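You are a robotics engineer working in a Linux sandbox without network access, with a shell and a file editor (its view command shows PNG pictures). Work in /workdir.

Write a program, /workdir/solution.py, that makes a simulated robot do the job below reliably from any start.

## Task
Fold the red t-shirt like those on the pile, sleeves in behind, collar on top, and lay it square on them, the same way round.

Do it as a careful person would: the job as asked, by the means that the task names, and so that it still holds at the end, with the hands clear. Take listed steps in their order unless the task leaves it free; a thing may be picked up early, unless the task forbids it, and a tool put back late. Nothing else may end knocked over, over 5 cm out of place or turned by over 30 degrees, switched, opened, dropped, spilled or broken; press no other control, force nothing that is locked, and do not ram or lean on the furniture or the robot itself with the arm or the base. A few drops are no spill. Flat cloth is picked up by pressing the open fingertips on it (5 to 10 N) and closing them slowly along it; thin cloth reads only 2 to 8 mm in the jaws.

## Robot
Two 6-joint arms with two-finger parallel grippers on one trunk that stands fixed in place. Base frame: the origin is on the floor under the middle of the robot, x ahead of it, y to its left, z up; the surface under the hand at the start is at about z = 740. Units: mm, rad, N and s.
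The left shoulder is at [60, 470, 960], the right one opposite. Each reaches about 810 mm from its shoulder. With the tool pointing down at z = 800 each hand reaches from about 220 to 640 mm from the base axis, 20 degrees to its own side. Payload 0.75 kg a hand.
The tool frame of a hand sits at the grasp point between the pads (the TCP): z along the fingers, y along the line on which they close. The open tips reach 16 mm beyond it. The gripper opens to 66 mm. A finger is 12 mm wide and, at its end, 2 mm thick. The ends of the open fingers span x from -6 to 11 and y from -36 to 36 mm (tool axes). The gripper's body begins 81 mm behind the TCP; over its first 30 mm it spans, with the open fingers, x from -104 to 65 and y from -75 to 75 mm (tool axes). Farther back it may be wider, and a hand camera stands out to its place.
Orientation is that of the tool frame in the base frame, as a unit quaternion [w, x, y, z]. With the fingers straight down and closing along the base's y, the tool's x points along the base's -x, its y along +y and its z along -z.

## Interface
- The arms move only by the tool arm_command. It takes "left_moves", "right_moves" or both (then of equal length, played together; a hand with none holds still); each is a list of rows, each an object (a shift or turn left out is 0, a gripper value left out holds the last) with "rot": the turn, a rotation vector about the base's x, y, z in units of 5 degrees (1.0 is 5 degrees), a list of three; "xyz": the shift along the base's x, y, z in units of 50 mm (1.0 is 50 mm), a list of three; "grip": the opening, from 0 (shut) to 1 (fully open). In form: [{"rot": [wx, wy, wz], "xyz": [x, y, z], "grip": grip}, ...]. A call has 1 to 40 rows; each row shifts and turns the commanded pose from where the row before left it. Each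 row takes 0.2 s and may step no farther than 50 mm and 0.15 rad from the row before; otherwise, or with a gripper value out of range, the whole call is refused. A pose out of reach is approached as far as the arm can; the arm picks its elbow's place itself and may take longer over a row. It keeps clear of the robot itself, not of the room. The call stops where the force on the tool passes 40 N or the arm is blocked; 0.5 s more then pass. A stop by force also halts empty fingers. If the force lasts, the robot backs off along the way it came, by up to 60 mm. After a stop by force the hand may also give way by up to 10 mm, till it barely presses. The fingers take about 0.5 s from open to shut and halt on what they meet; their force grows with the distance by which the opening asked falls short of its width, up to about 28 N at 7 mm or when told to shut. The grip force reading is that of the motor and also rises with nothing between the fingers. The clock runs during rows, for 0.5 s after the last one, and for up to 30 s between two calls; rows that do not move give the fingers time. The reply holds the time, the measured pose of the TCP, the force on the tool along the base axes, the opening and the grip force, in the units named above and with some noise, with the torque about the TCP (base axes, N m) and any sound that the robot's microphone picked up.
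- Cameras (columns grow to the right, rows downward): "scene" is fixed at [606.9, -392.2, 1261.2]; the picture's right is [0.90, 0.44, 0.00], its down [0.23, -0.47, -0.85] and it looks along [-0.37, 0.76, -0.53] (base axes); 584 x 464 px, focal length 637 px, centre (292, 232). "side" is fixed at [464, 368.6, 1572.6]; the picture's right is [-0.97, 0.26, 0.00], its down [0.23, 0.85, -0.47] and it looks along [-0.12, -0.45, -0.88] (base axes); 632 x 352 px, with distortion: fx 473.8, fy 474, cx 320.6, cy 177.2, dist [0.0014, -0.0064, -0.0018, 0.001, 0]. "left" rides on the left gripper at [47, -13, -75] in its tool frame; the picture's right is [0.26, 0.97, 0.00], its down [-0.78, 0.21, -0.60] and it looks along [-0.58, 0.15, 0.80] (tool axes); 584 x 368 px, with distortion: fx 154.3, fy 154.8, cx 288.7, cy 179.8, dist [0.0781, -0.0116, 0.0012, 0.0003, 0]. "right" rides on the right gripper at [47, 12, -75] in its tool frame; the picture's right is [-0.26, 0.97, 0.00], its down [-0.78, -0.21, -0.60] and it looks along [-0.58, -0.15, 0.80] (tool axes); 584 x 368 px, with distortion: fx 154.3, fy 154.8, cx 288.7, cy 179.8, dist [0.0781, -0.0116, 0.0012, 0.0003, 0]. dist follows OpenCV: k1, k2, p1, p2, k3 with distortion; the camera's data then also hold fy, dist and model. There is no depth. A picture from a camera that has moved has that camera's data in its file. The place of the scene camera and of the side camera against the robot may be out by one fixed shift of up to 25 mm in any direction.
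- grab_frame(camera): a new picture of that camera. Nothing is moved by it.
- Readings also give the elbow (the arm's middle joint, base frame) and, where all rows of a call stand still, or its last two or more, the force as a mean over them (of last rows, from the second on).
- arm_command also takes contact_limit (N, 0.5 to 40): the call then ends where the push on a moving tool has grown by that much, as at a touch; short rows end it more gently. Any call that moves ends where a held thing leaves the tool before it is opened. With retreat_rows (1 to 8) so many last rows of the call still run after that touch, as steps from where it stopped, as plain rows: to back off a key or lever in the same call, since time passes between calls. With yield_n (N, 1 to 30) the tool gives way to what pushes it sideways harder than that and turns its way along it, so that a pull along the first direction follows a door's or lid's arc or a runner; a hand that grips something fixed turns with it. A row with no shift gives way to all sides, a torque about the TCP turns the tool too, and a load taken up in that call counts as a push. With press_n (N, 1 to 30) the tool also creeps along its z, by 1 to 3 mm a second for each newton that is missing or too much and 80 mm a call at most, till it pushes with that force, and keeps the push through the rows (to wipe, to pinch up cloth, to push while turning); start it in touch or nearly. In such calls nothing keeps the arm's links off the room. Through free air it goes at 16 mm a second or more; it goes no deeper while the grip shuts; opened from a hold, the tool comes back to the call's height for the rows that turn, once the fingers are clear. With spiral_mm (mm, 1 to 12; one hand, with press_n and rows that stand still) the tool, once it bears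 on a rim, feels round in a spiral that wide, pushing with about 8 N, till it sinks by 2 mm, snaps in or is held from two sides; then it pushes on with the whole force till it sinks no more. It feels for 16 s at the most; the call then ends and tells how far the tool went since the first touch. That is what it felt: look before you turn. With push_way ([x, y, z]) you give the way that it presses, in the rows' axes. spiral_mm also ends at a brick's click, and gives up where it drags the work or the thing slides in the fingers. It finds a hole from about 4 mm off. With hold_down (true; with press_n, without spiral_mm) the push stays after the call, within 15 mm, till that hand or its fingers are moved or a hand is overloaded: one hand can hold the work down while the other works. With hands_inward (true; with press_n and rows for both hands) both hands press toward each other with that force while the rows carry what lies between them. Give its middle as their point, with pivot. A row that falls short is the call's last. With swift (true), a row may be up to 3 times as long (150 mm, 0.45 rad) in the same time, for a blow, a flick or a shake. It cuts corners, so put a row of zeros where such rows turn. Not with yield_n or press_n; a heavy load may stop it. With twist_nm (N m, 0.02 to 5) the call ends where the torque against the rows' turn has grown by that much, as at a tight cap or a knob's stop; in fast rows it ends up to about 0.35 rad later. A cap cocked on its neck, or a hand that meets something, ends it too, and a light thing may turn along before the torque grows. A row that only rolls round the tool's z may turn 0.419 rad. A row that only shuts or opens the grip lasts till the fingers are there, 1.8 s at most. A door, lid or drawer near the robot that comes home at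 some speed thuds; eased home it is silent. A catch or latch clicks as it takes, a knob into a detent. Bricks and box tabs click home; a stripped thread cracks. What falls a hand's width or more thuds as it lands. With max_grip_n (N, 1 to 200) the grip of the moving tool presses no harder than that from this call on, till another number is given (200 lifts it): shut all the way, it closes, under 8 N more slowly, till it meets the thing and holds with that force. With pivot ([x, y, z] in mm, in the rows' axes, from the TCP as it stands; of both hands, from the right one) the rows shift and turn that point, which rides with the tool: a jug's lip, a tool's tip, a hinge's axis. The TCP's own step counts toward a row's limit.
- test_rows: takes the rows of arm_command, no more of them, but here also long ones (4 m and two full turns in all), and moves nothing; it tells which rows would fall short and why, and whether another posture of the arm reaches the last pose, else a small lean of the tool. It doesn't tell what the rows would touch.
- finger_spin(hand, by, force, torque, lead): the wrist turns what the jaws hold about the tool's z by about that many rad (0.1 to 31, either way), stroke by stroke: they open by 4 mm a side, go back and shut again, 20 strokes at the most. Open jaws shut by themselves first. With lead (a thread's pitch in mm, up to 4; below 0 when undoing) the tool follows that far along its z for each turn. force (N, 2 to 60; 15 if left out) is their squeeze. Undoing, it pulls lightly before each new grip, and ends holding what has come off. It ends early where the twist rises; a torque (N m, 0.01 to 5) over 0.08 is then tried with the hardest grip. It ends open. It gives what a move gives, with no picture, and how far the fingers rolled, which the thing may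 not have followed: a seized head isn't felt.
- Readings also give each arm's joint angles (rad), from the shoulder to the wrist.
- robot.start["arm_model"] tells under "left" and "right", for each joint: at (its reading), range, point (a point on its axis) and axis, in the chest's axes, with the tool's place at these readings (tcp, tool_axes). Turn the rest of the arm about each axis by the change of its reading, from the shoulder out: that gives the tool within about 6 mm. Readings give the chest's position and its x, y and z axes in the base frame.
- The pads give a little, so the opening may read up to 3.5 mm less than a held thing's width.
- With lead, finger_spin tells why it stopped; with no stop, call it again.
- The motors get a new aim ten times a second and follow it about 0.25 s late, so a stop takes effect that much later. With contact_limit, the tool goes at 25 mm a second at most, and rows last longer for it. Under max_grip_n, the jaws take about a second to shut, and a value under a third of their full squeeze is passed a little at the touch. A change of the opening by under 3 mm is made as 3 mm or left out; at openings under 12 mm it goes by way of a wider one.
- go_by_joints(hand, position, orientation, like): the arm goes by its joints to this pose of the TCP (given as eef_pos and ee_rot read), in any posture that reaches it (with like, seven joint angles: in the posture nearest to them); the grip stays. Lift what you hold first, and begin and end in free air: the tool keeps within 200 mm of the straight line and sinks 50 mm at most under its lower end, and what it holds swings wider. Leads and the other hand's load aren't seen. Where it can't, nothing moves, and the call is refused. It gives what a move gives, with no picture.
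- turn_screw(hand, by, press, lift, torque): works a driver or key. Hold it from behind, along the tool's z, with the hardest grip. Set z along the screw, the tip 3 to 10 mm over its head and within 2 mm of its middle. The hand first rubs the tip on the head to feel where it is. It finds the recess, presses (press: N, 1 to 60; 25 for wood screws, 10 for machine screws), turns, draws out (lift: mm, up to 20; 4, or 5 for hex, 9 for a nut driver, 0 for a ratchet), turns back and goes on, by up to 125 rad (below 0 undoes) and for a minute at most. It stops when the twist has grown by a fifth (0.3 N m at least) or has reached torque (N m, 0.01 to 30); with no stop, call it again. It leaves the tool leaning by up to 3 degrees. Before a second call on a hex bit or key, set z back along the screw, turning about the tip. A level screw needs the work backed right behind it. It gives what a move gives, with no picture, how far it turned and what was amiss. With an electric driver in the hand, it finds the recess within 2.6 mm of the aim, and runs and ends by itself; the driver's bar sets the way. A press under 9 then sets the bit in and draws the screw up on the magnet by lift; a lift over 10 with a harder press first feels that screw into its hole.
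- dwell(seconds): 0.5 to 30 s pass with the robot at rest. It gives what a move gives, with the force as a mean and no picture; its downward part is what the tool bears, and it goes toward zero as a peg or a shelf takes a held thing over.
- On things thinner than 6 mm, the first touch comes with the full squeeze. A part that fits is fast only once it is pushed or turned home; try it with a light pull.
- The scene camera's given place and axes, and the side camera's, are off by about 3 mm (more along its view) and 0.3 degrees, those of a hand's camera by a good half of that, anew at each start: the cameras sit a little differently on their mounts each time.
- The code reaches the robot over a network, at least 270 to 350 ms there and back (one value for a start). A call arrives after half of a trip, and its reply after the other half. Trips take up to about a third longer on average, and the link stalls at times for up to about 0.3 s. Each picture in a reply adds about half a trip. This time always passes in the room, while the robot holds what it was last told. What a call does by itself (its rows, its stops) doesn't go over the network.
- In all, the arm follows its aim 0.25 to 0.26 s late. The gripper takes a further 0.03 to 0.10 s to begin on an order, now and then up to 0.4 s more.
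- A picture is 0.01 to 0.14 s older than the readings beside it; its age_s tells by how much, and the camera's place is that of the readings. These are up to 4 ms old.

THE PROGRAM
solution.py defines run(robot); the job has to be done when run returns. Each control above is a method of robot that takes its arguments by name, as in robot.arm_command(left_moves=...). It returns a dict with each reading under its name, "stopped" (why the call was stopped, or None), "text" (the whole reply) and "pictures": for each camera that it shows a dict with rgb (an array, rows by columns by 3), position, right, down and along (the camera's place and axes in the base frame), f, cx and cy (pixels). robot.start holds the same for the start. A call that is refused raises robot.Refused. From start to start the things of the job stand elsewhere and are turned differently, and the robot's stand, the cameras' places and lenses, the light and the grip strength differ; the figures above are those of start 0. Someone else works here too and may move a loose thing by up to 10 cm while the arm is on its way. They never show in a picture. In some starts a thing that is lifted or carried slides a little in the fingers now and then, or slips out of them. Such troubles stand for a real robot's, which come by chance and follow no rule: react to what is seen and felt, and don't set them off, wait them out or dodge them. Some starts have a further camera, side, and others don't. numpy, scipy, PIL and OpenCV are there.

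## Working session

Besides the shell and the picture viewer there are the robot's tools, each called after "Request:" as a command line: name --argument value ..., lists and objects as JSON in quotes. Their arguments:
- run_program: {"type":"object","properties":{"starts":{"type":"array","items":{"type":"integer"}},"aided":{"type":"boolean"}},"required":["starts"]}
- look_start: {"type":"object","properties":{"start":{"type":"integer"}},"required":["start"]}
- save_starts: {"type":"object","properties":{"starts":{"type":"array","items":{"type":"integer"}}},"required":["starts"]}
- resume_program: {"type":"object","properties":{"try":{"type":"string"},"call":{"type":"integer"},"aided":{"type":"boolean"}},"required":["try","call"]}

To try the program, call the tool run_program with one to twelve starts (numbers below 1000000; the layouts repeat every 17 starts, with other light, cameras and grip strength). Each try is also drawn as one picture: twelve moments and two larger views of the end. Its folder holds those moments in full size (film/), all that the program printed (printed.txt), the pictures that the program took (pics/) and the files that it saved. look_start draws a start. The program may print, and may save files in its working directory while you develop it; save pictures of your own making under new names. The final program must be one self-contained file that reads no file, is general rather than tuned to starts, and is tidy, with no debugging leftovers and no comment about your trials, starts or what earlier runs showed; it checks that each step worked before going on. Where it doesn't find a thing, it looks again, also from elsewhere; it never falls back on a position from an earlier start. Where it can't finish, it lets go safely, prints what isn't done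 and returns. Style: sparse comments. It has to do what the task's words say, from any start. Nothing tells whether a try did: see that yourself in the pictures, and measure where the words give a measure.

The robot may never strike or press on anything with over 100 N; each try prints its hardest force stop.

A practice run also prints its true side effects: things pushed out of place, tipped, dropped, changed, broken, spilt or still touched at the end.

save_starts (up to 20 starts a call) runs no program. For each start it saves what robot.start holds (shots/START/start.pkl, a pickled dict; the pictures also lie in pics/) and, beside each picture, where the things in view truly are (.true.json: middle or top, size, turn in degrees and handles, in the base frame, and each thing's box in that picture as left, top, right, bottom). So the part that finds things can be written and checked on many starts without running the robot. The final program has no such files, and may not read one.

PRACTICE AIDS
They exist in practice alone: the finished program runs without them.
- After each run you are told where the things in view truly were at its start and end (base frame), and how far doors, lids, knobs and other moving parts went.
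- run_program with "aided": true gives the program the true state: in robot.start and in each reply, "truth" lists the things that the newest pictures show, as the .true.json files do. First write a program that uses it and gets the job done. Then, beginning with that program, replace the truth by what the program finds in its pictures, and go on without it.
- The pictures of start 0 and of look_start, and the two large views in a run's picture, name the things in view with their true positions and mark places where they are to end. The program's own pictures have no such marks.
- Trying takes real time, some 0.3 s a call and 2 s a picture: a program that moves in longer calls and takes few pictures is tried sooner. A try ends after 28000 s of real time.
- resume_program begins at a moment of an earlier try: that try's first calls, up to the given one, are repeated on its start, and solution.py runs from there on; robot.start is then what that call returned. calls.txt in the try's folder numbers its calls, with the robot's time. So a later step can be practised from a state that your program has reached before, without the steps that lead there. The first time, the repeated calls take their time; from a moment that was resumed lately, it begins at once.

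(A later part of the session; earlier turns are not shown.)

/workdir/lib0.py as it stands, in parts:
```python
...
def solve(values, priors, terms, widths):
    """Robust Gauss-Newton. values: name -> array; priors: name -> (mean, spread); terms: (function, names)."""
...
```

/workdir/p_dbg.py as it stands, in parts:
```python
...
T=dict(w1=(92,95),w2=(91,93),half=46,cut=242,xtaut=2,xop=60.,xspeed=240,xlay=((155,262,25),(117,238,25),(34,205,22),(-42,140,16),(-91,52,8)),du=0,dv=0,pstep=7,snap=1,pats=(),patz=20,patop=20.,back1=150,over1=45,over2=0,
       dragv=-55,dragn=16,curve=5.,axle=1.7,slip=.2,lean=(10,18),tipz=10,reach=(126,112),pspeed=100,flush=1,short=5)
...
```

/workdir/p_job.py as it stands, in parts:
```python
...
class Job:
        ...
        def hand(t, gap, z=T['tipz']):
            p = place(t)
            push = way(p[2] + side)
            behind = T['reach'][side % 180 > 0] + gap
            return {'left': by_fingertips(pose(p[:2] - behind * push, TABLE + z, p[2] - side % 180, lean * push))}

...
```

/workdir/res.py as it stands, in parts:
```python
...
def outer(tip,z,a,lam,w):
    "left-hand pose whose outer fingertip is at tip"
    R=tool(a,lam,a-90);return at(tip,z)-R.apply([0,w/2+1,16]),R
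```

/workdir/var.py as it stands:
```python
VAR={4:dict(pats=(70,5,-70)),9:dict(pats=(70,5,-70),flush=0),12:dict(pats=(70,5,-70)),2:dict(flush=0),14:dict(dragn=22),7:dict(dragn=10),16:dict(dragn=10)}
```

View /workdir/v/a.png

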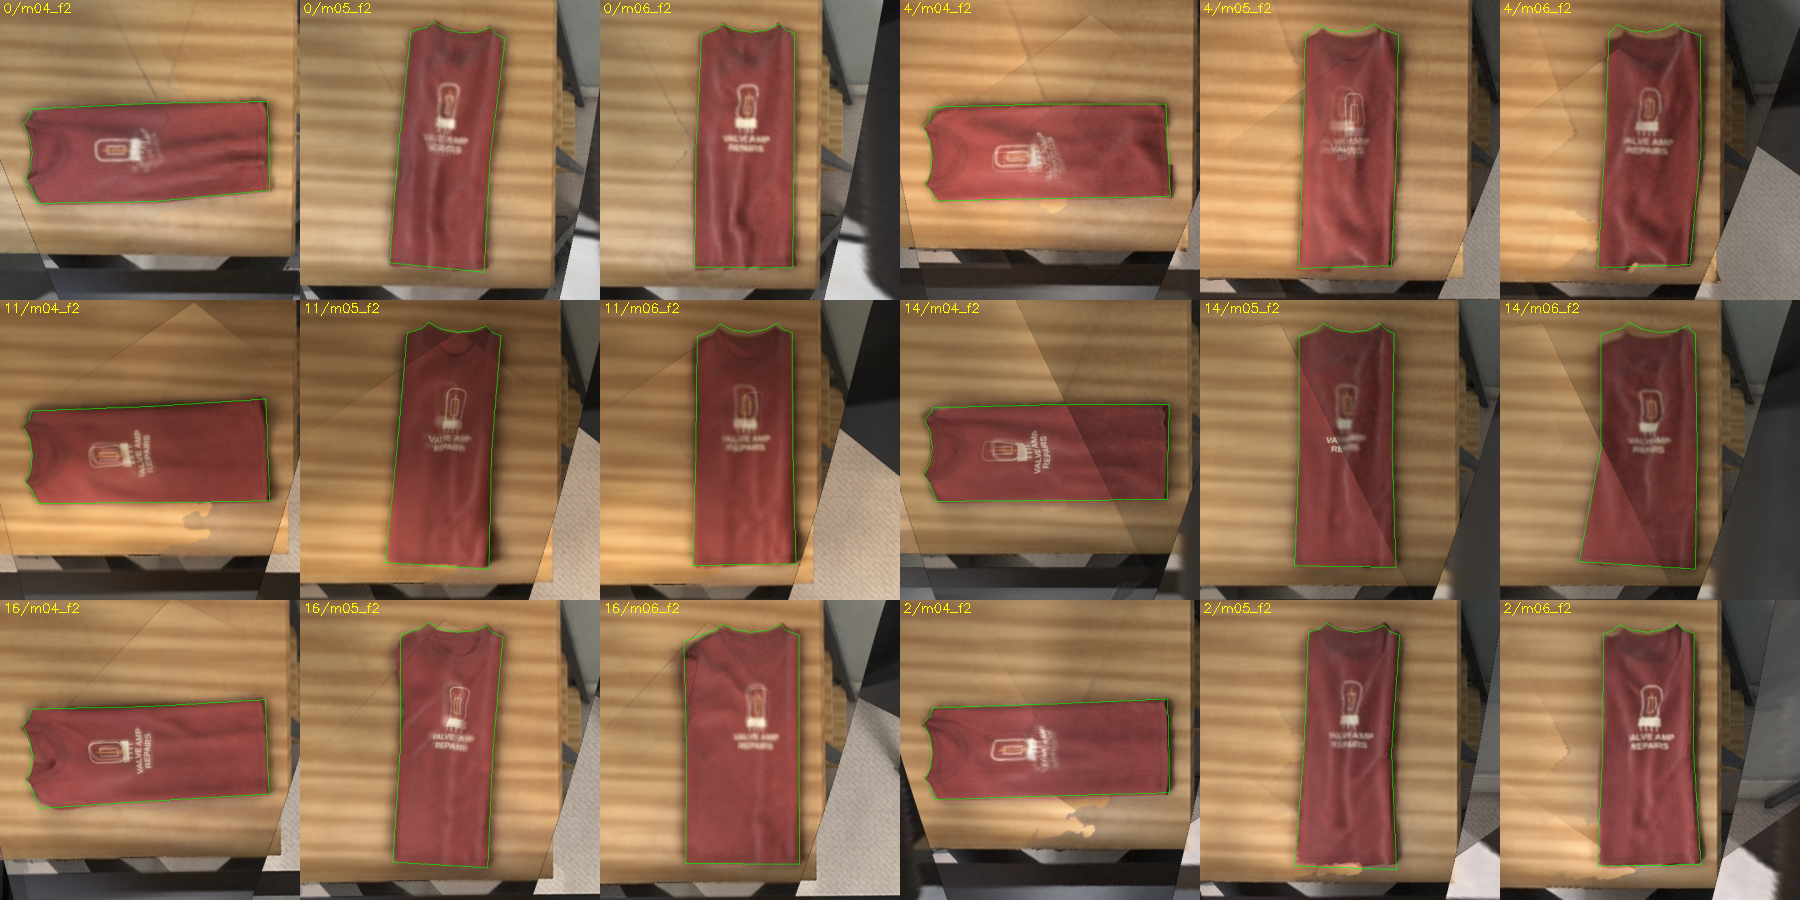

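```bash
cd /workdir; cat > psim.py <<'EOF'
import numpy as np,glob,re,sys
from scipy.optimize import least_squares
way=lambda d:np.array([np.cos(np.radians(d)),np.sin(np.radians(d))])
wrap=lambda d:(d+180)%360-180
to_base=lambda q,p:np.asarray(q,float)@np.array([way(p[2]),way(p[2]+90)])+p[:2]
to_own=lambda q,p:(np.asarray(q,float)-p[:2])@np.array([way(p[2]),way(p[2]+90)]).T
def sim(p,hand,side,P,eps=0,step=4.):
    """p: true pose; hand: list of (x,y,push heading); P: dict. compliant contacts, quasi-static"""
    p=np.array(p,float);hand=np.array(hand);L=np.r_[0,np.cumsum(np.linalg.norm(np.diff(hand[:,:2],axis=0),axis=1))]
    half=P['hw'] if side%180 else P['hl'];prev=None
    for s in np.linspace(0,L[-1],int(L[-1]/step)+2):
        h=np.array([np.interp(s,L,c) for c in hand.T]);F=h[:2]+np.outer([-35,35],way(h[2]+eps+90))
        if prev is None: prev=F
        for it in range(3):
          for k in (0,1):
            fr=np.r_[to_base((P['u0'],0),p),p[2]+side];a,b=to_own(F[k],fr);a0,b0=to_own(F[k],p+(0,0,side))
            if abs(b0)>125: continue
            u=-b0*np.sign(side) if side%180 else 0
            tap=(P['tn']*max(-u,0)+P['tf']*max(u,0)) if side%180 else P['te']*abs(b0)
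            pen=a0+half-tap
            if pen<=0: continue
            sl=((P['tn'] if u<0 else P['tf']) if side%180 else P['te'])*np.sign(b0)
            n=np.array([1,-sl])/np.hypot(1,sl);t=np.array([-n[1],n[0]])
            J=np.array([[1,0,-b/P['c']],[0,1,a/P['c']]]);M=J@J.T
            dv=to_own(F[k],fr)-to_own(prev[k],fr);want=pen*n+(t*(dv@t) if it==0 else 0)
            f=np.linalg.solve(M,want)
            if abs(f@t)>P['mu']*(f@n):
                d=n+np.sign(f@t)*P['mu']*t;f=d*pen/max(n@M@d,.2)
            tw=J.T@f;c=to_base(tw[:2],fr);th=p[2]+np.degrees(tw[2]/P['c']);p=np.r_[c-P['u0']*way(th),th]
        prev=F
    return p
def load(run,skip=(7,)):
    D=[]
    for d in glob.glob(f'runs/{run:03d}_start*'):
        n=int(d.split('start')[1]);last=None;pend=None;soft=0;bad=0
        if n in skip: continue
        for l in open(d+'/log.txt'):
            if 'fold_onto' in l: soft=1
            if 'shove' in l and 'stopped' in l: bad=1
            if l.startswith('PUSHED'): pend=np.array(l.split('[')[1].split(']')[0].split(),float)
            if l.startswith('PILE'):
                per=np.array(l.split('[')[1].split(']')[0].split(),float)[:3];t=eval(l.split('truth')[1])
                if 'bot' not in t: continue
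                b=np.array(t['bot'])
                if pend is not None and not bad: D.append((n,soft,last[0],pend,last[1],b))
                last=(per,b);pend=None;bad=0
    return D
def oldpath(per,end):
    turn=end[2]-per[2];side=90*round(wrap(np.degrees(np.arctan2(*(end-per)[1::-1]))-per[2]-turn/2)/90);side=180 if side==-180 else side
    ch=per+(0,0,side+turn/2);A,S=to_own(end[:2],ch);H=[]
    for t,g in [(0,32)]+[(t,0) for t in np.linspace(0,1,9)]:
        c=to_base((t*A,t*S-np.radians(turn)*A*t*(1-t)/2),ch);d=per[2]+t*turn+side;H.append(np.r_[c-((112 if side%180 else 126)+g)*way(d),d])
    return H,side
if __name__=='__main__':
    np.set_printoptions(suppress=True,precision=1,linewidth=200)
    D=load(22);N=sorted({d[0] for d in D});K=['hw','hl','c','mu','u0','tn','tf','te']
    x0=np.r_[112,130,100,.2,0,.05,0,0,np.zeros(len(N))];sp=np.r_[10,10,40,.3,10,.05,.05,.05,np.full(len(N),3)]
    def res(x,show=0):
        P=dict(zip(K,x));P['mu']=abs(P['mu']);R=[]
        for n,soft,per,end,b0,b1 in D:
            H,side=oldpath(per,end);p=sim(b0,H,side,P,x[len(K)+N.index(n)],8.);e=np.r_[to_own(p[:2],b1),p[2]-b1[2]];R+=list(e/(4,4,1.5))
            if show: print(n,soft,side,'len',np.linalg.norm((end-per)[:2]).round(),'turn',round(end[2]-per[2]),'actual turn',b1[2]-b0[2],'err',e)
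        return np.r_[R,(x-x0)/sp]
    r=least_squares(res,x0,diff_step=None,x_scale=sp,loss='soft_l1',max_nfev=25,jac=lambda x:np.array([(res(x+.15*s*e)-res(x-.15*s*e))/(.3*s) for s,e in zip(sp,np.eye(len(x)))]).T)
    res(r.x,1);print({k:round(v,3) for k,v in zip(K,r.x)},dict(zip(N,r.x[len(K):].round(1).tolist())))
EOF
time python3 psim.py
```

```text
4 0 90 len 20.0 turn 0 actual turn 0.0 err [-0.3  0.6  0.7]
4 0 180 len 52.0 turn 6 actual turn 1.0 err [4.3 0.1 2.5]
4 0 -90 len 297.0 turn 5 actual turn -5.0 err [ 6.9 -2.1  3.3]
4 1 90 len 193.0 turn 5 actual turn 5.0 err [9.9 1.5 0.2]
4 1 90 len 175.0 turn 8 actual turn 5.0 err [12.3 -4.2 -0.9]
8 0 90 len 20.0 turn 0 actual turn 1.0 err [-0.9 -1.9 -1. ]
8 0 -90 len 289.0 turn -3 actual turn -10.0 err [-0.3  0.2  0.7]
8 1 90 len 184.0 turn 5 actual turn 3.0 err [0.8 2.2 0.8]
8 1 90 len 174.0 turn 6 actual turn 6.0 err [-1.3 -1.6 -0.6]
12 0 90 len 20.0 turn 0 actual turn 2.0 err [ 0.9 -9.6 -1.3]
12 0 180 len 156.0 turn -10 actual turn -8.0 err [ 0.4 -2.3  2.4]
12 0 -90 len 292.0 turn -2 actual turn -4.0 err [-0.3 -7.2  1.6]
12 1 90 len 208.0 turn -23 actual turn -16.0 err [ 4.5 -8.6 -0.7]
12 1 90 len 176.0 turn 30 actual turn 39.0 err [-23.8   4.9  -2.9]
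12 1 0 len 63.0 turn -11 actual turn -4.0 err [ 3.2 -1.5 -5.3]
5 0 90 len 20.0 turn 0 actual turn 2.0 err [ 2.5 -8.5 -1.2]
5 0 180 len 115.0 turn -21 actual turn -18.0 err [ 2.9 -2.7 -0.3]
5 0 -90 len 252.0 turn -4 actual turn -6.0 err [-4.2 -5.2  1. ]
5 1 90 len 200.0 turn -9 actual turn -8.0 err [-2.6  6.   1.9]
5 1 90 len 182.0 turn 35 actual turn 40.0 err [-31.8  12.5  -3.4]
5 1 0 len 44.0 turn -6 actual turn -1.0 err [ 4.7 -2.6 -6. ]
16 0 90 len 20.0 turn 0 actual turn -1.0 err [-1.   2.8 -0.4]
16 0 180 len 125.0 turn -1 actual turn -9.0 err [2.  7.1 0.5]
16 0 90 len 20.0 turn 0 actual turn -3.0 err [ 0.   4.1 -0.2]
16 0 -90 len 281.0 turn 11 actual turn -4.0 err [-12.   -1.8   0.4]
16 1 90 len 150.0 turn 3 actual turn -9.0 err [-7.2 -5.7  7.4]
16 1 90 len 135.0 turn 21 actual turn 8.0 err [-3.  13.1  2. ]
16 1 90 len 16.0 turn 3 actual turn 0.0 err [0.9 8.7 0.3]
16 1 -90 len 5.0 turn -1 actual turn -1.0 err [ 0.1 -0.4  0.8]
1 0 90 len 20.0 turn 0 actual turn 3.0 err [  3.7 -16.9  -2. ]
1 0 -90 len 295.0 turn -17 actual turn -9.0 err [ -1.5 -13.2   1. ]
1 0 180 len 38.0 turn -6 actual turn -1.0 err [-3.7 -2.1 -2.4]
1 1 90 len 191.0 turn -6 actual turn 4.0 err [ 4.5 -8.   2.2]
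1 1 90 len 166.0 turn 3 actual turn 13.0 err [ 0.8 -4.9  0.5]
2 0 -90 len 266.0 turn -8 actual turn -9.0 err [-4.4 -6.6  1.2]
2 1 90 len 195.0 turn 4 actual turn 13.0 err [-10.6  -8.   -2.4]
2 1 90 len 185.0 turn -4 actual turn 1.0 err [ 1.2 -8.6  1.6]
11 0 90 len 20.0 turn 0 actual turn -2.0 err [-1.4 -8.9  1.3]
11 0 180 len 46.0 turn -8 actual turn -13.0 err [ 2.6  8.5 -0.5]
11 0 -90 len 296.0 turn 5 actual turn -6.0 err [-2.2 -3.1  0.7]
11 1 90 len 186.0 turn 12 actual turn 6.0 err [9.6 4.2 3.5]
11 1 90 len 176.0 turn 18 actual turn 12.0 err [ 1.6 -7.8  2.7]
14 0 90 len 20.0 turn 0 actual turn 1.0 err [-1.6 -5.2 -0.5]
14 0 180 len 112.0 turn -5 actual turn -6.0 err [3.8 0.3 0.9]
14 0 -90 len 298.0 turn 0 actual turn -4.0 err [-4.1  0.5 -0.1]
14 1 90 len 214.0 turn -10 actual turn -7.0 err [-0.3  6.9  3.1]
14 1 90 len 195.0 turn 12 actual turn 21.0 err [-3.3  5.3 -0.9]
14 1 0 len 46.0 turn -9 actual turn 0.0 err [ 2.4 -1.  -7.5]
9 0 -90 len 264.0 turn -4 actual turn 0.0 err [-9.  -4.3  0.2]
9 1 90 len 183.0 turn -2 actual turn 10.0 err [-3.6 -1.2  0.6]
9 1 90 len 167.0 turn -14 actual turn -1.0 err [-0.9 -2.2 -0.6]
0 0 90 len 20.0 turn 0 actual turn 2.0 err [ 2.  -8.6 -1.2]
0 0 180 len 74.0 turn -14 actual turn -8.0 err [-0.8 -3.6 -1.9]
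0 0 -90 len 251.0 turn -14 actual turn -9.0 err [ 2.1 -0.4 -0.1]
0 1 90 len 185.0 turn -17 actual turn -9.0 err [ 4.7 14.1  1. ]
0 1 90 len 173.0 turn 24 actual turn 28.0 err [2.7 0.3 5.9]
{'hw': np.float64(108.034), 'hl': np.float64(126.122), 'c': np.float64(75.513), 'mu': np.float64(0.173), 'u0': np.float64(-2.265), 'tn': np.float64(0.071), 'tf': np.float64(-0.03), 'te': np.float64(0.023)} {0: 0.3, 1: 1.5, 2: -2.0, 4: -4.1, 5: -2.5, 8: -7.0, 9: 0.4, 11: -7.9, 12: -2.2, 14: -4.0, 16: -9.9}
real	4m32.035s
user	4m32.010s
sys	0m0.048s
```

```bash
cd /workdir; cat t_per.py | head -40; cat vis.py | head -30; ls runs/022_start16/pics | head -30; head -c 1500 runs/022_start16/calls.txt
```

```text
exec(''.join(open(f).read() for f in('p_head.py','p_seg.py','p_view.py','p_shape.py','p_eyes.py')))
from vis import load
import glob,sys,time,json,re
np.set_printoptions(suppress=True,precision=1,linewidth=200)
def view(f):
    cam=f.split('_')[-1][:-4];p=load(f);piv=None
    if cam in HANDS:
        s=-1 if cam=='left' else 1
        R=Rot.align_vectors([p['along'],p['right']],[[-.58,-.15*s,.8],[-.26*s,.97,0]])[0];piv=np.array(p['position'])+R.apply([-47,-12.5*s,91])
    return View(cam,p,piv)
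def truepile(s):
    t=json.load(open(glob.glob(f'shots/{s%17}/pics/*side.true.json')[0]))['things']
    t=sorted([x for x in t if x['name'].startswith('folded')],key=lambda x:-x['centre'][2])
    return [np.r_[x['centre'][:2],wrap(x['yaw']+90)] for x in t]
if __name__=='__main__':
 for r,ss in((6,(7,11,16,6,10,15)),(7,(12,13,5,1,0,14))):
  for s in ss:
    t0=time.time();d=f'runs/{r:03d}_start{s}/pics/'
    V=[view(f) for c in HANDS for f in sorted(glob.glob(d+f'*_{c}.png'))[1:3]]+[view(d+'000_scene.png')]
    E=Eyes();E.calibrate(V);t1=time.time()
    sh,q=E.find_shirt(V,np.r_[500,200,0,0,[100.]*6],0,180,np.inf,True);t2=time.time()
    pl,q2=E.find_pile(V,shirt_outline(sh,0));tp=truepile(s)
    print(s,E.table,'shirt',sh[:3]-[492.3,129.1,10.1],np.array(q)*100,'pile',pl[:3]-tp[0],pl[3:],np.array(q2)*100,'low',tp[1]-tp[0] if len(tp)>1 else '','t %.1f %.1f %.1f'%(t1-t0,t2-t1,time.time()-t2))
import cv2,numpy as np,json,pickle
def proj(p,P):
    P=np.asarray(P,float); d=P-np.asarray(p['position'])
    x=d@np.asarray(p['right']);y=d@np.asarray(p['down']);z=d@np.asarray(p['along'])
    ok=z>1; z=np.where(ok,z,1); x=x/z;y=y/z
    if 'dist' in p:
        k1,k2,p1,p2,k3=p['dist']; r2=x*x+y*y; ok&=r2<5.5
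        s=1+k1*r2+k2*r2**2+k3*r2**3
        x,y=x*s+2*p1*x*y+p2*(r2+2*x*x),y*s+p1*(r2+2*y*y)+2*p2*x*y
    u=p['f']*x+p['cx'];v=p.get('fy',p['f'])*y+p['cy']
    return np.where(ok,u,-1e4),np.where(ok,v,-1e4)
def top(p,z=742,x0=100,x1=900,y0=-300,y1=850,s=1.0,grid=True):
    xs=np.arange(x1,x0,-s);ys=np.arange(y1,y0,-s)
    X,Y=np.meshgrid(xs,ys,indexing='ij')
    u,v=proj(p,np.stack([X,Y,np.full_like(X,z)],-1))
    im=cv2.remap(np.ascontiguousarray(p['rgb'][...,::-1]),u.astype('f4'),v.astype('f4'),cv2.INTER_CUBIC)
    if grid:
        g=im.copy()
        for x in range(int(np.ceil(x0/100))*100,int(x1),100):
            r=int((x1-x)/s);cv2.line(g,(0,r),(im.shape[1],r),(255,255,0),1);cv2.putText(im,str(x),(2,r-2),0,.4,(255,255,0));cv2.putText(g,str(x),(2,r-2),0,.4,(255,255,0))
        for y in range(int(np.ceil(y0/100))*100,int(y1),100):
            c=int((y1-y)/s);cv2.line(g,(c,0),(c,im.shape[0]),(255,255,0),1);cv2.putText(im,str(y),(c+2,im.shape[0]-4),0,.4,(255,255,0));cv2.putText(g,str(y),(c+2,im.shape[0]-4),0,.4,(255,255,0))
        im=cv2.addWeighted(im,.7,g,.3,0)
    return im
def load(f):
    p=json.load(open(f[:-4]+'.json'));p['rgb']=cv2.imread(f)[...,::-1].copy();return p
000_left.json
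000_left.png
000_right.json
000_right.png
000_scene.json
000_scene.png
000_side.json
000_side.png
002_left.json
002_left.png
003_right.json
003_right.png
005_scene.json
005_scene.png
007_left.json
007_left.png
008_right.json
008_right.png
009_scene.json
009_scene.png
010_side.json
010_side.png
011_side.json
011_side.png
014_scene.json
014_scene.png
021_left.json
021_left.png
022_right.json
022_right.png
1 4.3 s arm_command
2 4.7 s grab_frame
3 5.3 s grab_frame
4 5.9 s grab_frame
5 9.1 s arm_command
6 9.5 s grab_frame
7 10.2 s grab_frame
8 10.8 s grab_frame
9 12.0 s grab_frame
10 12.7 s grab_frame
11 16.7 s arm_command
12 17.1 s grab_frame
13 19.2 s arm_command
14 23.0 s arm_command
15 24.9 s arm_command
16 28.6 s arm_command
17 29.0 s grab_frame
18 29.7 s grab_frame
19 30.3 s grab_frame
20 31.1 s grab_frame
21 34.2 s arm_command
22 34.7 s grab_frame
23 36.9 s arm_command
24 46.5 s arm_command
25 49.2 s arm_command
26 52.3 s arm_command
27 54.6 s arm_command
28 56.4 s arm_command
29 59.9 s arm_command
30 60.3 s grab_frame
31 60.9 s grab_frame
32 61.5 s grab_frame
33 62.5 s grab_frame
34 65.6 s arm_command
35 66.0 s grab_frame
36 68.5 s arm_command
37 73.4 s arm_command
38 76.1 s arm_command
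39 78.8 s arm_command
40 81.3 s arm_command
41 83.0 s arm_command
42 86.5 s arm_command
43 87.0 s grab_frame
44 87.5 s grab_frame
45 88.1 s grab_frame
46 89.0 s grab_frame
47 94.3 s arm_command
48 94.7 s grab_frame
49 96.8 s arm_command
50 101.5 s arm_command
51 103.5 s arm_command
52 109.2 s arm_command
53 109.5 s grab_frame
54 110.1 s grab_frame
55 110.7 s grab_frame
56 111.5 s grab_frame
57 115.7 s arm_command
58 116.1 s grab_frame
59 118.2 s arm_command
60 121.1 s arm_command
61 123.0 s arm_command
62 127.8 s arm_command
63 128.2 s grab_frame
64 128.7 s grab_frame
65 129.3 s grab_frame
66 130.3 s grab_frame
67 133.4 s arm_command
68 133.8 s grab_frame
69 134.3 s grab_frame
70 135.1 s g
```

```bash
cd /workdir && wc -l p_*.py var.py mk.sh && cat mk.sh && cat p_job.py
```

```text
  147 p_arms.py
   58 p_dbg.py
  106 p_eyes.py
   34 p_head.py
  344 p_job.py
   42 p_seg.py
   84 p_shape.py
  115 p_view.py
    1 var.py
    3 mk.sh
  934 total
#!/bin/bash
cat p_head.py p_seg.py p_view.py p_shape.py p_eyes.py p_arms.py p_dbg.py var.py p_job.py > solution.py
python3 -m py_compile solution.py
PRESS = TABLE + 12
TOUCH = TABLE + 26
DOWN = dict(push_way=[0, 0, -1])
LOOKS = ({'left': pose((430, 420), 1130, -90, (0, -25)), 'right': pose((400, -250), 1130, 90, (0, 25))},
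         {'left': pose((330, 300), 1130, -20, (-12, -12)), 'right': pose((330, -170), 1130, 20, (-8, 10))},
         {'left': pose((480, 330), 1080, -60, (5, -10)), 'right': pose((430, -200), 1080, 60, (10, 15))})
# Where the shirt has to lie for each fold so that both hands reach it, and by how much it may be off.
STATIONS = (((445, 75, 89), (35, 25, 9)), ((400, 75, 89), (75, 55, 20)), ((455, -72, 0), (35, 18, 8)))
# Where both hands reach over the pile.
BENCH = np.array([355., 182., -3.])


class Job:
    def __init__(self, robot):
        self.robot = robot
        self.arms = Arms(robot)
        self.eyes = Eyes()
        self.scene = None
        self.shirt = None
        self.folds = 0
        self.home = None

    def view(self, camera):
        picture = self.robot.grab_frame(camera=camera)['pictures'][camera]
        return View(camera, picture, self.arms.wrist(camera) if camera in HANDS else None)

    def shoot(self, poses):
        self.arms.travel(poses, opening=0., rest=4)
        views = [self.view(camera) for camera in [*poses, 'scene']]
        self.scene = views[-1]
        if self.shirt is not None:
            self.eyes.register(views)
        return views

    def disturbed(self):
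        """True if cloth and bare table have changed places since the last look."""
        then, now = self.scene, self.view('scene')
        cloth = cv2.erode(then.cloth, disc(9))
        changed = (cloth & now.bare).sum() + (cv2.erode(then.bare & cv2.erode(1 - then.cloth, disc(9)), disc(5)) & now.cloth).sum()
        LOG('  gone', (cloth & now.bare).sum(), changed, cloth.sum())
        return changed > max(.04 * cloth.sum(), 500)

    def pile_looks(self):
        x, y = (450, 550) if self.eyes.pile is None else self.eyes.pile[:2]
        right = {'right': LOOKS[0]['right']} if y < 300 else {}
        return [{'left': pose((x + dx, y + dy), z, yaw), **right} for dx, dy, z, yaw in
                ((-30, 15, 1165, -90), (0, -20, 1120, 0), (10, -110 if y > 300 else 40, 1080, 40))]

    def survey(self):
        """Finds the table, the flat shirt and the pile."""
        views = self.shoot({**LOOKS[0], **self.pile_looks()[0]})
        for poses in LOOKS:
            views += self.shoot(poses)[:2]
            if self.eyes.calibrate(views):
                shirt, (seen, match, _) = self.eyes.find_shirt(views, np.r_[[0.] * 4, [100.] * 6], 0, 180, np.inf, True)
                if seen > .8 and match > .9:
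                    self.shirt = shirt
                    trace_shirt(self, 'survey', seen, match, _)
                    return self.locate_pile(views)
        raise Unfinished('no shirt is seen lying flat')

    def locate_pile(self, views=()):
        views = list(views)
        for k in range(0 if views else 1, 4):
            if k:
                views += self.shoot(self.pile_looks()[k - 1])
            shirt = shirt_outline(self.shirt, self.folds) if self.folds < 3 else None
            pile, (seen, match, _) = self.eyes.find_pile(views, shirt)
            trace_pile(self, pile, views, seen, match)
            if match > .85:
                self.eyes.pile = pile
                if seen > .93 or k == 3:
                    return
        raise Unfinished('the pile is not seen')

    def locate_shirt(self, expected=None, folded=0):
        """Finds the shirt as it should be after the last step or, failing that, as it was before."""
        guesses = [(self.shirt, self.folds)]
        if expected is not None:
            guesses.insert(0, (expected, self.folds + folded))
        views = []
        for poses in LOOKS:
            views += self.shoot(poses)
            found = []
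            for guess, self.folds in guesses:
                self.shirt, (seen, match, spill) = self.eyes.find_shirt(views, guess, self.folds, *(
                    (30, 160) if poses is LOOKS[0] else (60, 400)))
                trace_shirt(self, 'look', seen, match, spill)
                if seen > .9 and match > .93 and spill < 25:
                    return
                found.append((match * min(seen / .7, 1) - spill / 600, self.shirt, self.folds))
        score, self.shirt, self.folds = max(found, key=lambda f: f[0])
        if score < .75:
            raise Unfinished('the shirt has rumpled')

    def press_points(self, goal):
        """A spot on the cloth for each hand that stays in its reach all the way to the goal."""
        inset, span, reach = (70, 120, 680) if self.folds == 2 else (40, 180, 590)
        grid = np.mgrid[-220:221:10, -160:161:10].reshape(2, -1).T.astype(float)
        depth = -outside(to_base(grid, self.shirt), shirt_outline(self.shirt, self.folds))
        grid = grid[depth > min(inset, depth.max() - 8)]
        halfway = (self.shirt[:3] + goal) / 2
        points = {}
        for hand in HANDS:
            far = np.max([np.linalg.norm(to_base(grid, p) - SHOULDER[hand][:2], axis=1)
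                          for p in (self.shirt, halfway, goal)], 0)
            wish = SIDE[hand] * span * way(80 - halfway[2])
            if self.folds == 2:
                wish = SIDE[hand] * span * np.array([1 if abs(halfway[2]) > 20 else -1, 0])
            points[hand] = grid[np.argmin(np.linalg.norm(grid - wish, axis=1) + 3 * np.maximum(far - reach, 0))]
        return points

    def slide(self, station):
        """Presses the fingertips on the cloth and carries it over the table."""
        start = self.shirt[:3]
        goal = np.r_[station[:2], start[2] + np.clip(1.05 * wrap(station[2] - start[2]), -105, 105)]
        strip = self.folds == 2
        if strip and abs(start[2]) > 40:
            goal[1] += 85
        points = self.press_points(goal)
        yaws = {'left': 0, 'right': 0} if strip else {'left': -90, 'right': 50}

        def hands(t, z):
            p = start + t * (goal - start) + np.sin(np.pi * t) * np.array([0 if strip else 12, 8, 0])
            return {h: pose(to_base(points[h], p), z, yaws[h] + (t - .5) * (goal - start)[2]) for h in HANDS}

        self.arms.hover(hands(0, TABLE + 90), 33. if strip else 53.)
        if self.disturbed():
            return self.locate_shirt()
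        if self.arms.move([hands(0, PRESS)], 200):
            press = dict(press_n=7, wait=3, **DOWN) if strip else {}
            self.arms.move([hands(t, PRESS) for t in np.linspace(0, 1, 9)[1:]], 130, **press)
        self.arms.move([self.arms.shifted(HANDS, 90 * UP)], 200)
        self.locate_shirt(np.r_[goal, self.shirt[3:]])

    def pinch(self, spots, opening, least):
        """Pinches the cloth up at these poses, again where a hand got less than `least`. False if it has been moved."""
        arms = self.arms
        arms.hover({h: q + np.r_[75 * UP, 0, 0, 0] for h, q in spots.items()}, opening)
        if self.disturbed():
            return False
        hands = list(spots)
        for attempt in range(4):
            arms.move([{h: spots[h] for h in hands}], 200, opening)
            for _ in range(4):
                steps = int(max(arms.width(h) for h in hands) / T['pstep']) + 1
                rows = {h: [(arms.aim[h] - np.r_[.2 * (k + 1) * UP, 0, 0, 0], w) for k, w in enumerate(
                    [None, None, *np.linspace(arms.width(h), 0, steps + 1)[1:], 0, 0, 0])] for h in hands}
                if arms.play(rows, press_n=6 + attempt, **DOWN) and all(arms.width(h) < 16 for h in hands):
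                    break
            hands = [h for h in hands if not (least if attempt < 2 else 1.5) < arms.width(h) < 16]
            if not hands:
                return True
            opening = min(opening + 10, OPEN)
            arms.move([arms.shifted(hands, 8 * UP)], 100, 12.)
            arms.move([arms.shifted(hands, 45 * UP)], 100, 26.)
            arms.move([arms.shifted(hands, 0 * UP)], 100, opening)
        raise Unfinished('the fingers get no hold of the cloth')

    def fold_side(self):
        """Lifts the shirt along the fold line till side and sleeve hang, and lays it down over them."""
        side, (hem, top), back, over = ((1, T['w1'], T['back1'], T['over1']), (-1, T['w2'], 135, T['over2']))[self.folds]
        ends = to_base([(448 - MIDDLE, side * top), (22 - MIDDLE, side * hem)], self.shirt)
        along = heading(ends[0] - ends[1])
        out = side * way(along + 90)

        def hands(s, z, taut=4):
            return {h: pose(p + s * out + SIDE[h] * taut * way(along), z, along - 90 - 90 * SIDE[h])
                    for h, p in zip(HANDS, ends)}

        if not self.pinch(hands(0, PRESS, 0), 46., 1.5):
            return self.locate_shirt()
        lift = [hands(-back * share, TOUCH + z) for share, z in ((.08, 59), (.4, 137), (1, 180))]
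        lay = [hands(-back * .6, TOUCH + 94), hands(over * .3 - back * .25, TOUCH + 38), hands(over, TOUCH + 18)]
        if self.arms.carry(lift, 200, retreat=1):
            self.arms.carry(lay, 160)
        self.arms.let_go(HANDS)
        expected = self.shirt.copy()
        expected[:2] += (over + 10) * out
        expected[4 + 3 * self.folds:7 + 3 * self.folds] = np.linspace(hem, top, 3)
        self.locate_shirt(expected, 1)

    def draw_out(self):
        """Draws the pile away from what stands behind it, by the open fingertips on its top."""
        arms, pile = self.arms, self.eyes.pile
        point, shift = to_base((0, T['dragv']), pile), np.array([0, min(440 - pile[1], -30)])
        hand = lambda p, z: {'left': pose(p, PILE_TOP + z, pile[2] - 90)}
        arms.hover(hand(point, 70), OPEN)
        if not self.disturbed():
            self.home = pile[:3]
            arms.move([hand(point, 8)], 100)
            arms.move([hand(point + shift, 8)], 60, wait=10, rest=2, press_n=T['dragn'], **DOWN)
            arms.move([arms.shifted(['left'], 80 * UP)])
            self.eyes.pile = pile + np.r_[shift, 0, 0, 0]
        self.locate_pile()

    def shove(self, side, goal):
        """Pushes the pile toward the goal by two fingertips at its foot; `side` is the way of the push in its axes."""
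        arms, pile = self.arms, self.eyes.pile
        limit = to_own(goal[:2], pile[:3] + (0, 0, side))[0] / T['curve']
        turn = np.clip(wrap(goal[2] - pile[2]), -limit, limit)
        chord = pile[:3] + (0, 0, side + turn / 2)
        ahead, aside = to_own(goal[:2], chord)
        # The pile follows only a gentle arc, in which its middle swings outward.
        aside = np.clip(aside, -T['axle'] * turn - T['slip'] * ahead, -T['axle'] * turn + T['slip'] * ahead)
        place = lambda t: np.r_[to_base((t * ahead, t * aside - np.radians(turn) * ahead * t * (1 - t) / 2), chord),
                                pile[2] + t * turn]
        lean = 0 if self.folds < 3 else T['lean'][side % 180 > 0]

        def hand(t, gap, z=T['tipz']):
            p = place(t)
            push = way(p[2] + side)
            behind = T['reach'][side % 180 > 0] + gap
            return {'left': by_fingertips(pose(p[:2] - behind * push, TABLE + z, p[2] - side % 180, lean * push))}

        arms.hover(hand(0, 32, 105), OPEN)
        if not self.disturbed():
            if arms.move([hand(0, 32)], 150):
                arms.settle(['left'])
                arms.move([hand(t, 0) for t in np.linspace(0, 1, 9)], T['pspeed'], rest=2)
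            trace_push(self, place(1))
            arms.move([arms.shifted(['left'], np.r_[-20 * way(place(1)[2] + side), z]) for z in (3, 110)], 150)
            self.eyes.pile = np.r_[place(1), pile[3:]]
        self.locate_pile()

    def steer(self, goal, side, short=0., least=8.):
        """One push that makes up the pile's offset from the goal along `side`, if there is one."""
        offset = to_own(self.eyes.pile[:2], goal)
        target = -short * way(side) if side % 180 else np.array([0, offset[1]])
        if (target - offset) @ way(side) > least:
            self.shove(side, np.r_[to_base(target, goal), goal[2]])

    def fetch_pile(self):
        """Brings the pile beside the strip."""
        self.locate_pile()
        if self.eyes.pile[1] > 475:
            self.draw_out()
            if self.eyes.pile[1] > 475:
                return
        pile = self.eyes.pile
        if pile[1] > 330 and T['flush']:
            self.shove(90, np.r_[to_base((0, 20), pile), pile[2]])
        self.steer(BENCH, 180, least=30)
        self.steer(BENCH, -90)
        self.steer(BENCH, 180, least=15)
        self.locate_shirt()

    def return_pile(self):
        """Pushes the pile back to where it stood, in two arcs, and then trims its place."""
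        start, home = self.eyes.pile[:3], self.home
        mean = (start[2] + home[2]) / 2
        swerve = np.clip(2 * (heading(home - start) - 79) - mean, home[2] - 36, mean)
        self.shove(90, np.r_[.3 * start[0] + .7 * home[0], (start[1] + home[1]) / 2, swerve])
        self.steer(home, 90, short=T['short'])
        for _ in range(2):
            if self.eyes.pile[0] > 440:
                self.steer(home, 0, least=12)
            if self.eyes.pile[0] < 450:
                self.steer(home, 180, least=12)
            self.steer(home, 90, least=9)
        off = self.eyes.pile[:3] - self.home
        LOG('HOME', self.home, off)
        if np.linalg.norm(off[:2]) > 35 or abs(wrap(off[2])) > 15:
            raise Unfinished('the pile is not back in its place')

    def fold_onto_pile(self):
        """Lifts the strip by its middle and lays it down on the pile, the hem half first."""
        s, pile = self.shirt, self.eyes.pile
        CUT = T['cut']
        left, right = (np.interp(CUT, np.linspace(s[3], 440, 3), w) for w in (s[4:7], s[7:10]))
        middle = to_base((CUT - MIDDLE, (left - right) / 2), s)
        half, splay = T['half'], np.interp(T['half'], [28, 35, 45, 55], [34, 29, 24, 19])

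        # The hands lean apart so that their bodies clear each other.
        def hands(p, z, turn, lean, taut=T['xtaut']):
            return {h: pose(p + SIDE[h] * (half + taut) * way(turn + 90), z, turn + 90 * SIDE[h],
                            lean * way(turn) - SIDE[h] * splay * way(turn + 90)) for h in HANDS}

        if not self.pinch(hands(middle, PRESS, s[2], 0, 0), T['xop'], 3.7):
            self.locate_pile()
            return self.locate_shirt()
        lay = [hands(to_base((u + T['du'], T['dv']), pile), PILE_TOP + z, pile[2], lean) for u, z, lean in T['xlay']]
        lift = [hands(middle + (12, 0), TABLE + 120, s[2], 8), hands(middle + (35, 5), TABLE + 270, s[2] / 2, 18),
                hands(middle + (45, 50), PILE_TOP + T['xlay'][0][1], pile[2], 22), lay[0]]
        held = self.arms.carry(lift, 220, retreat=1)
        if held:
            if T['snap']:
                trace_snap(self, ('scene', 'side'))
            self.arms.carry(lay[1:], T['xspeed'])
        self.arms.let_go(HANDS)
        if held:
            self.folds = 3
        else:
            self.locate_shirt()

    def pat(self):
        pile = self.eyes.pile
        for u in T['pats']:
            above, on = ({'left': pose(to_base((u, 0), pile), PILE_TOP + z, pile[2])} for z in (95, T['patz']))
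            self.arms.travel(above, T['patop'])
            self.arms.move([on], 150)
            self.arms.play({'left': [(on['left'], w) for w in np.linspace(T['patop'], OPEN, 7)[1:]]})
        self.arms.move([above])

    def inspect(self):
        views = self.shoot(self.pile_looks()[0])
        trace_end(self, views, self.eyes.overhang(views))
        return views

    def work(self):
        self.survey()
        for _ in range(16):
            station, slack = np.array(STATIONS[self.folds], float)
            off = self.shirt[:3] - station
            if self.home is None and (np.abs(np.r_[off[:2], wrap(off[2])]) > slack).any():
                self.slide(station)
            elif self.folds < 2:
                self.fold_side()
            elif self.eyes.pile[1] > BENCH[1] + 25:
                self.fetch_pile()
            else:
                self.fold_onto_pile()
            if self.folds == 3:
                break
        else:
            raise Unfinished('the shirt is not folded')
        views = self.inspect()
        if T['pats']:
            self.pat()
            views = self.inspect()
        self.locate_pile(views)
        self.return_pile()
        self.inspect()


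def run(robot):
    trace_start(robot)
    job = Job(robot)
    try:
        job.work()
    except Unfinished as why:
        job.arms.withdraw()
        print('Not done:', why)
        LOG('NOT DONE', why)
```

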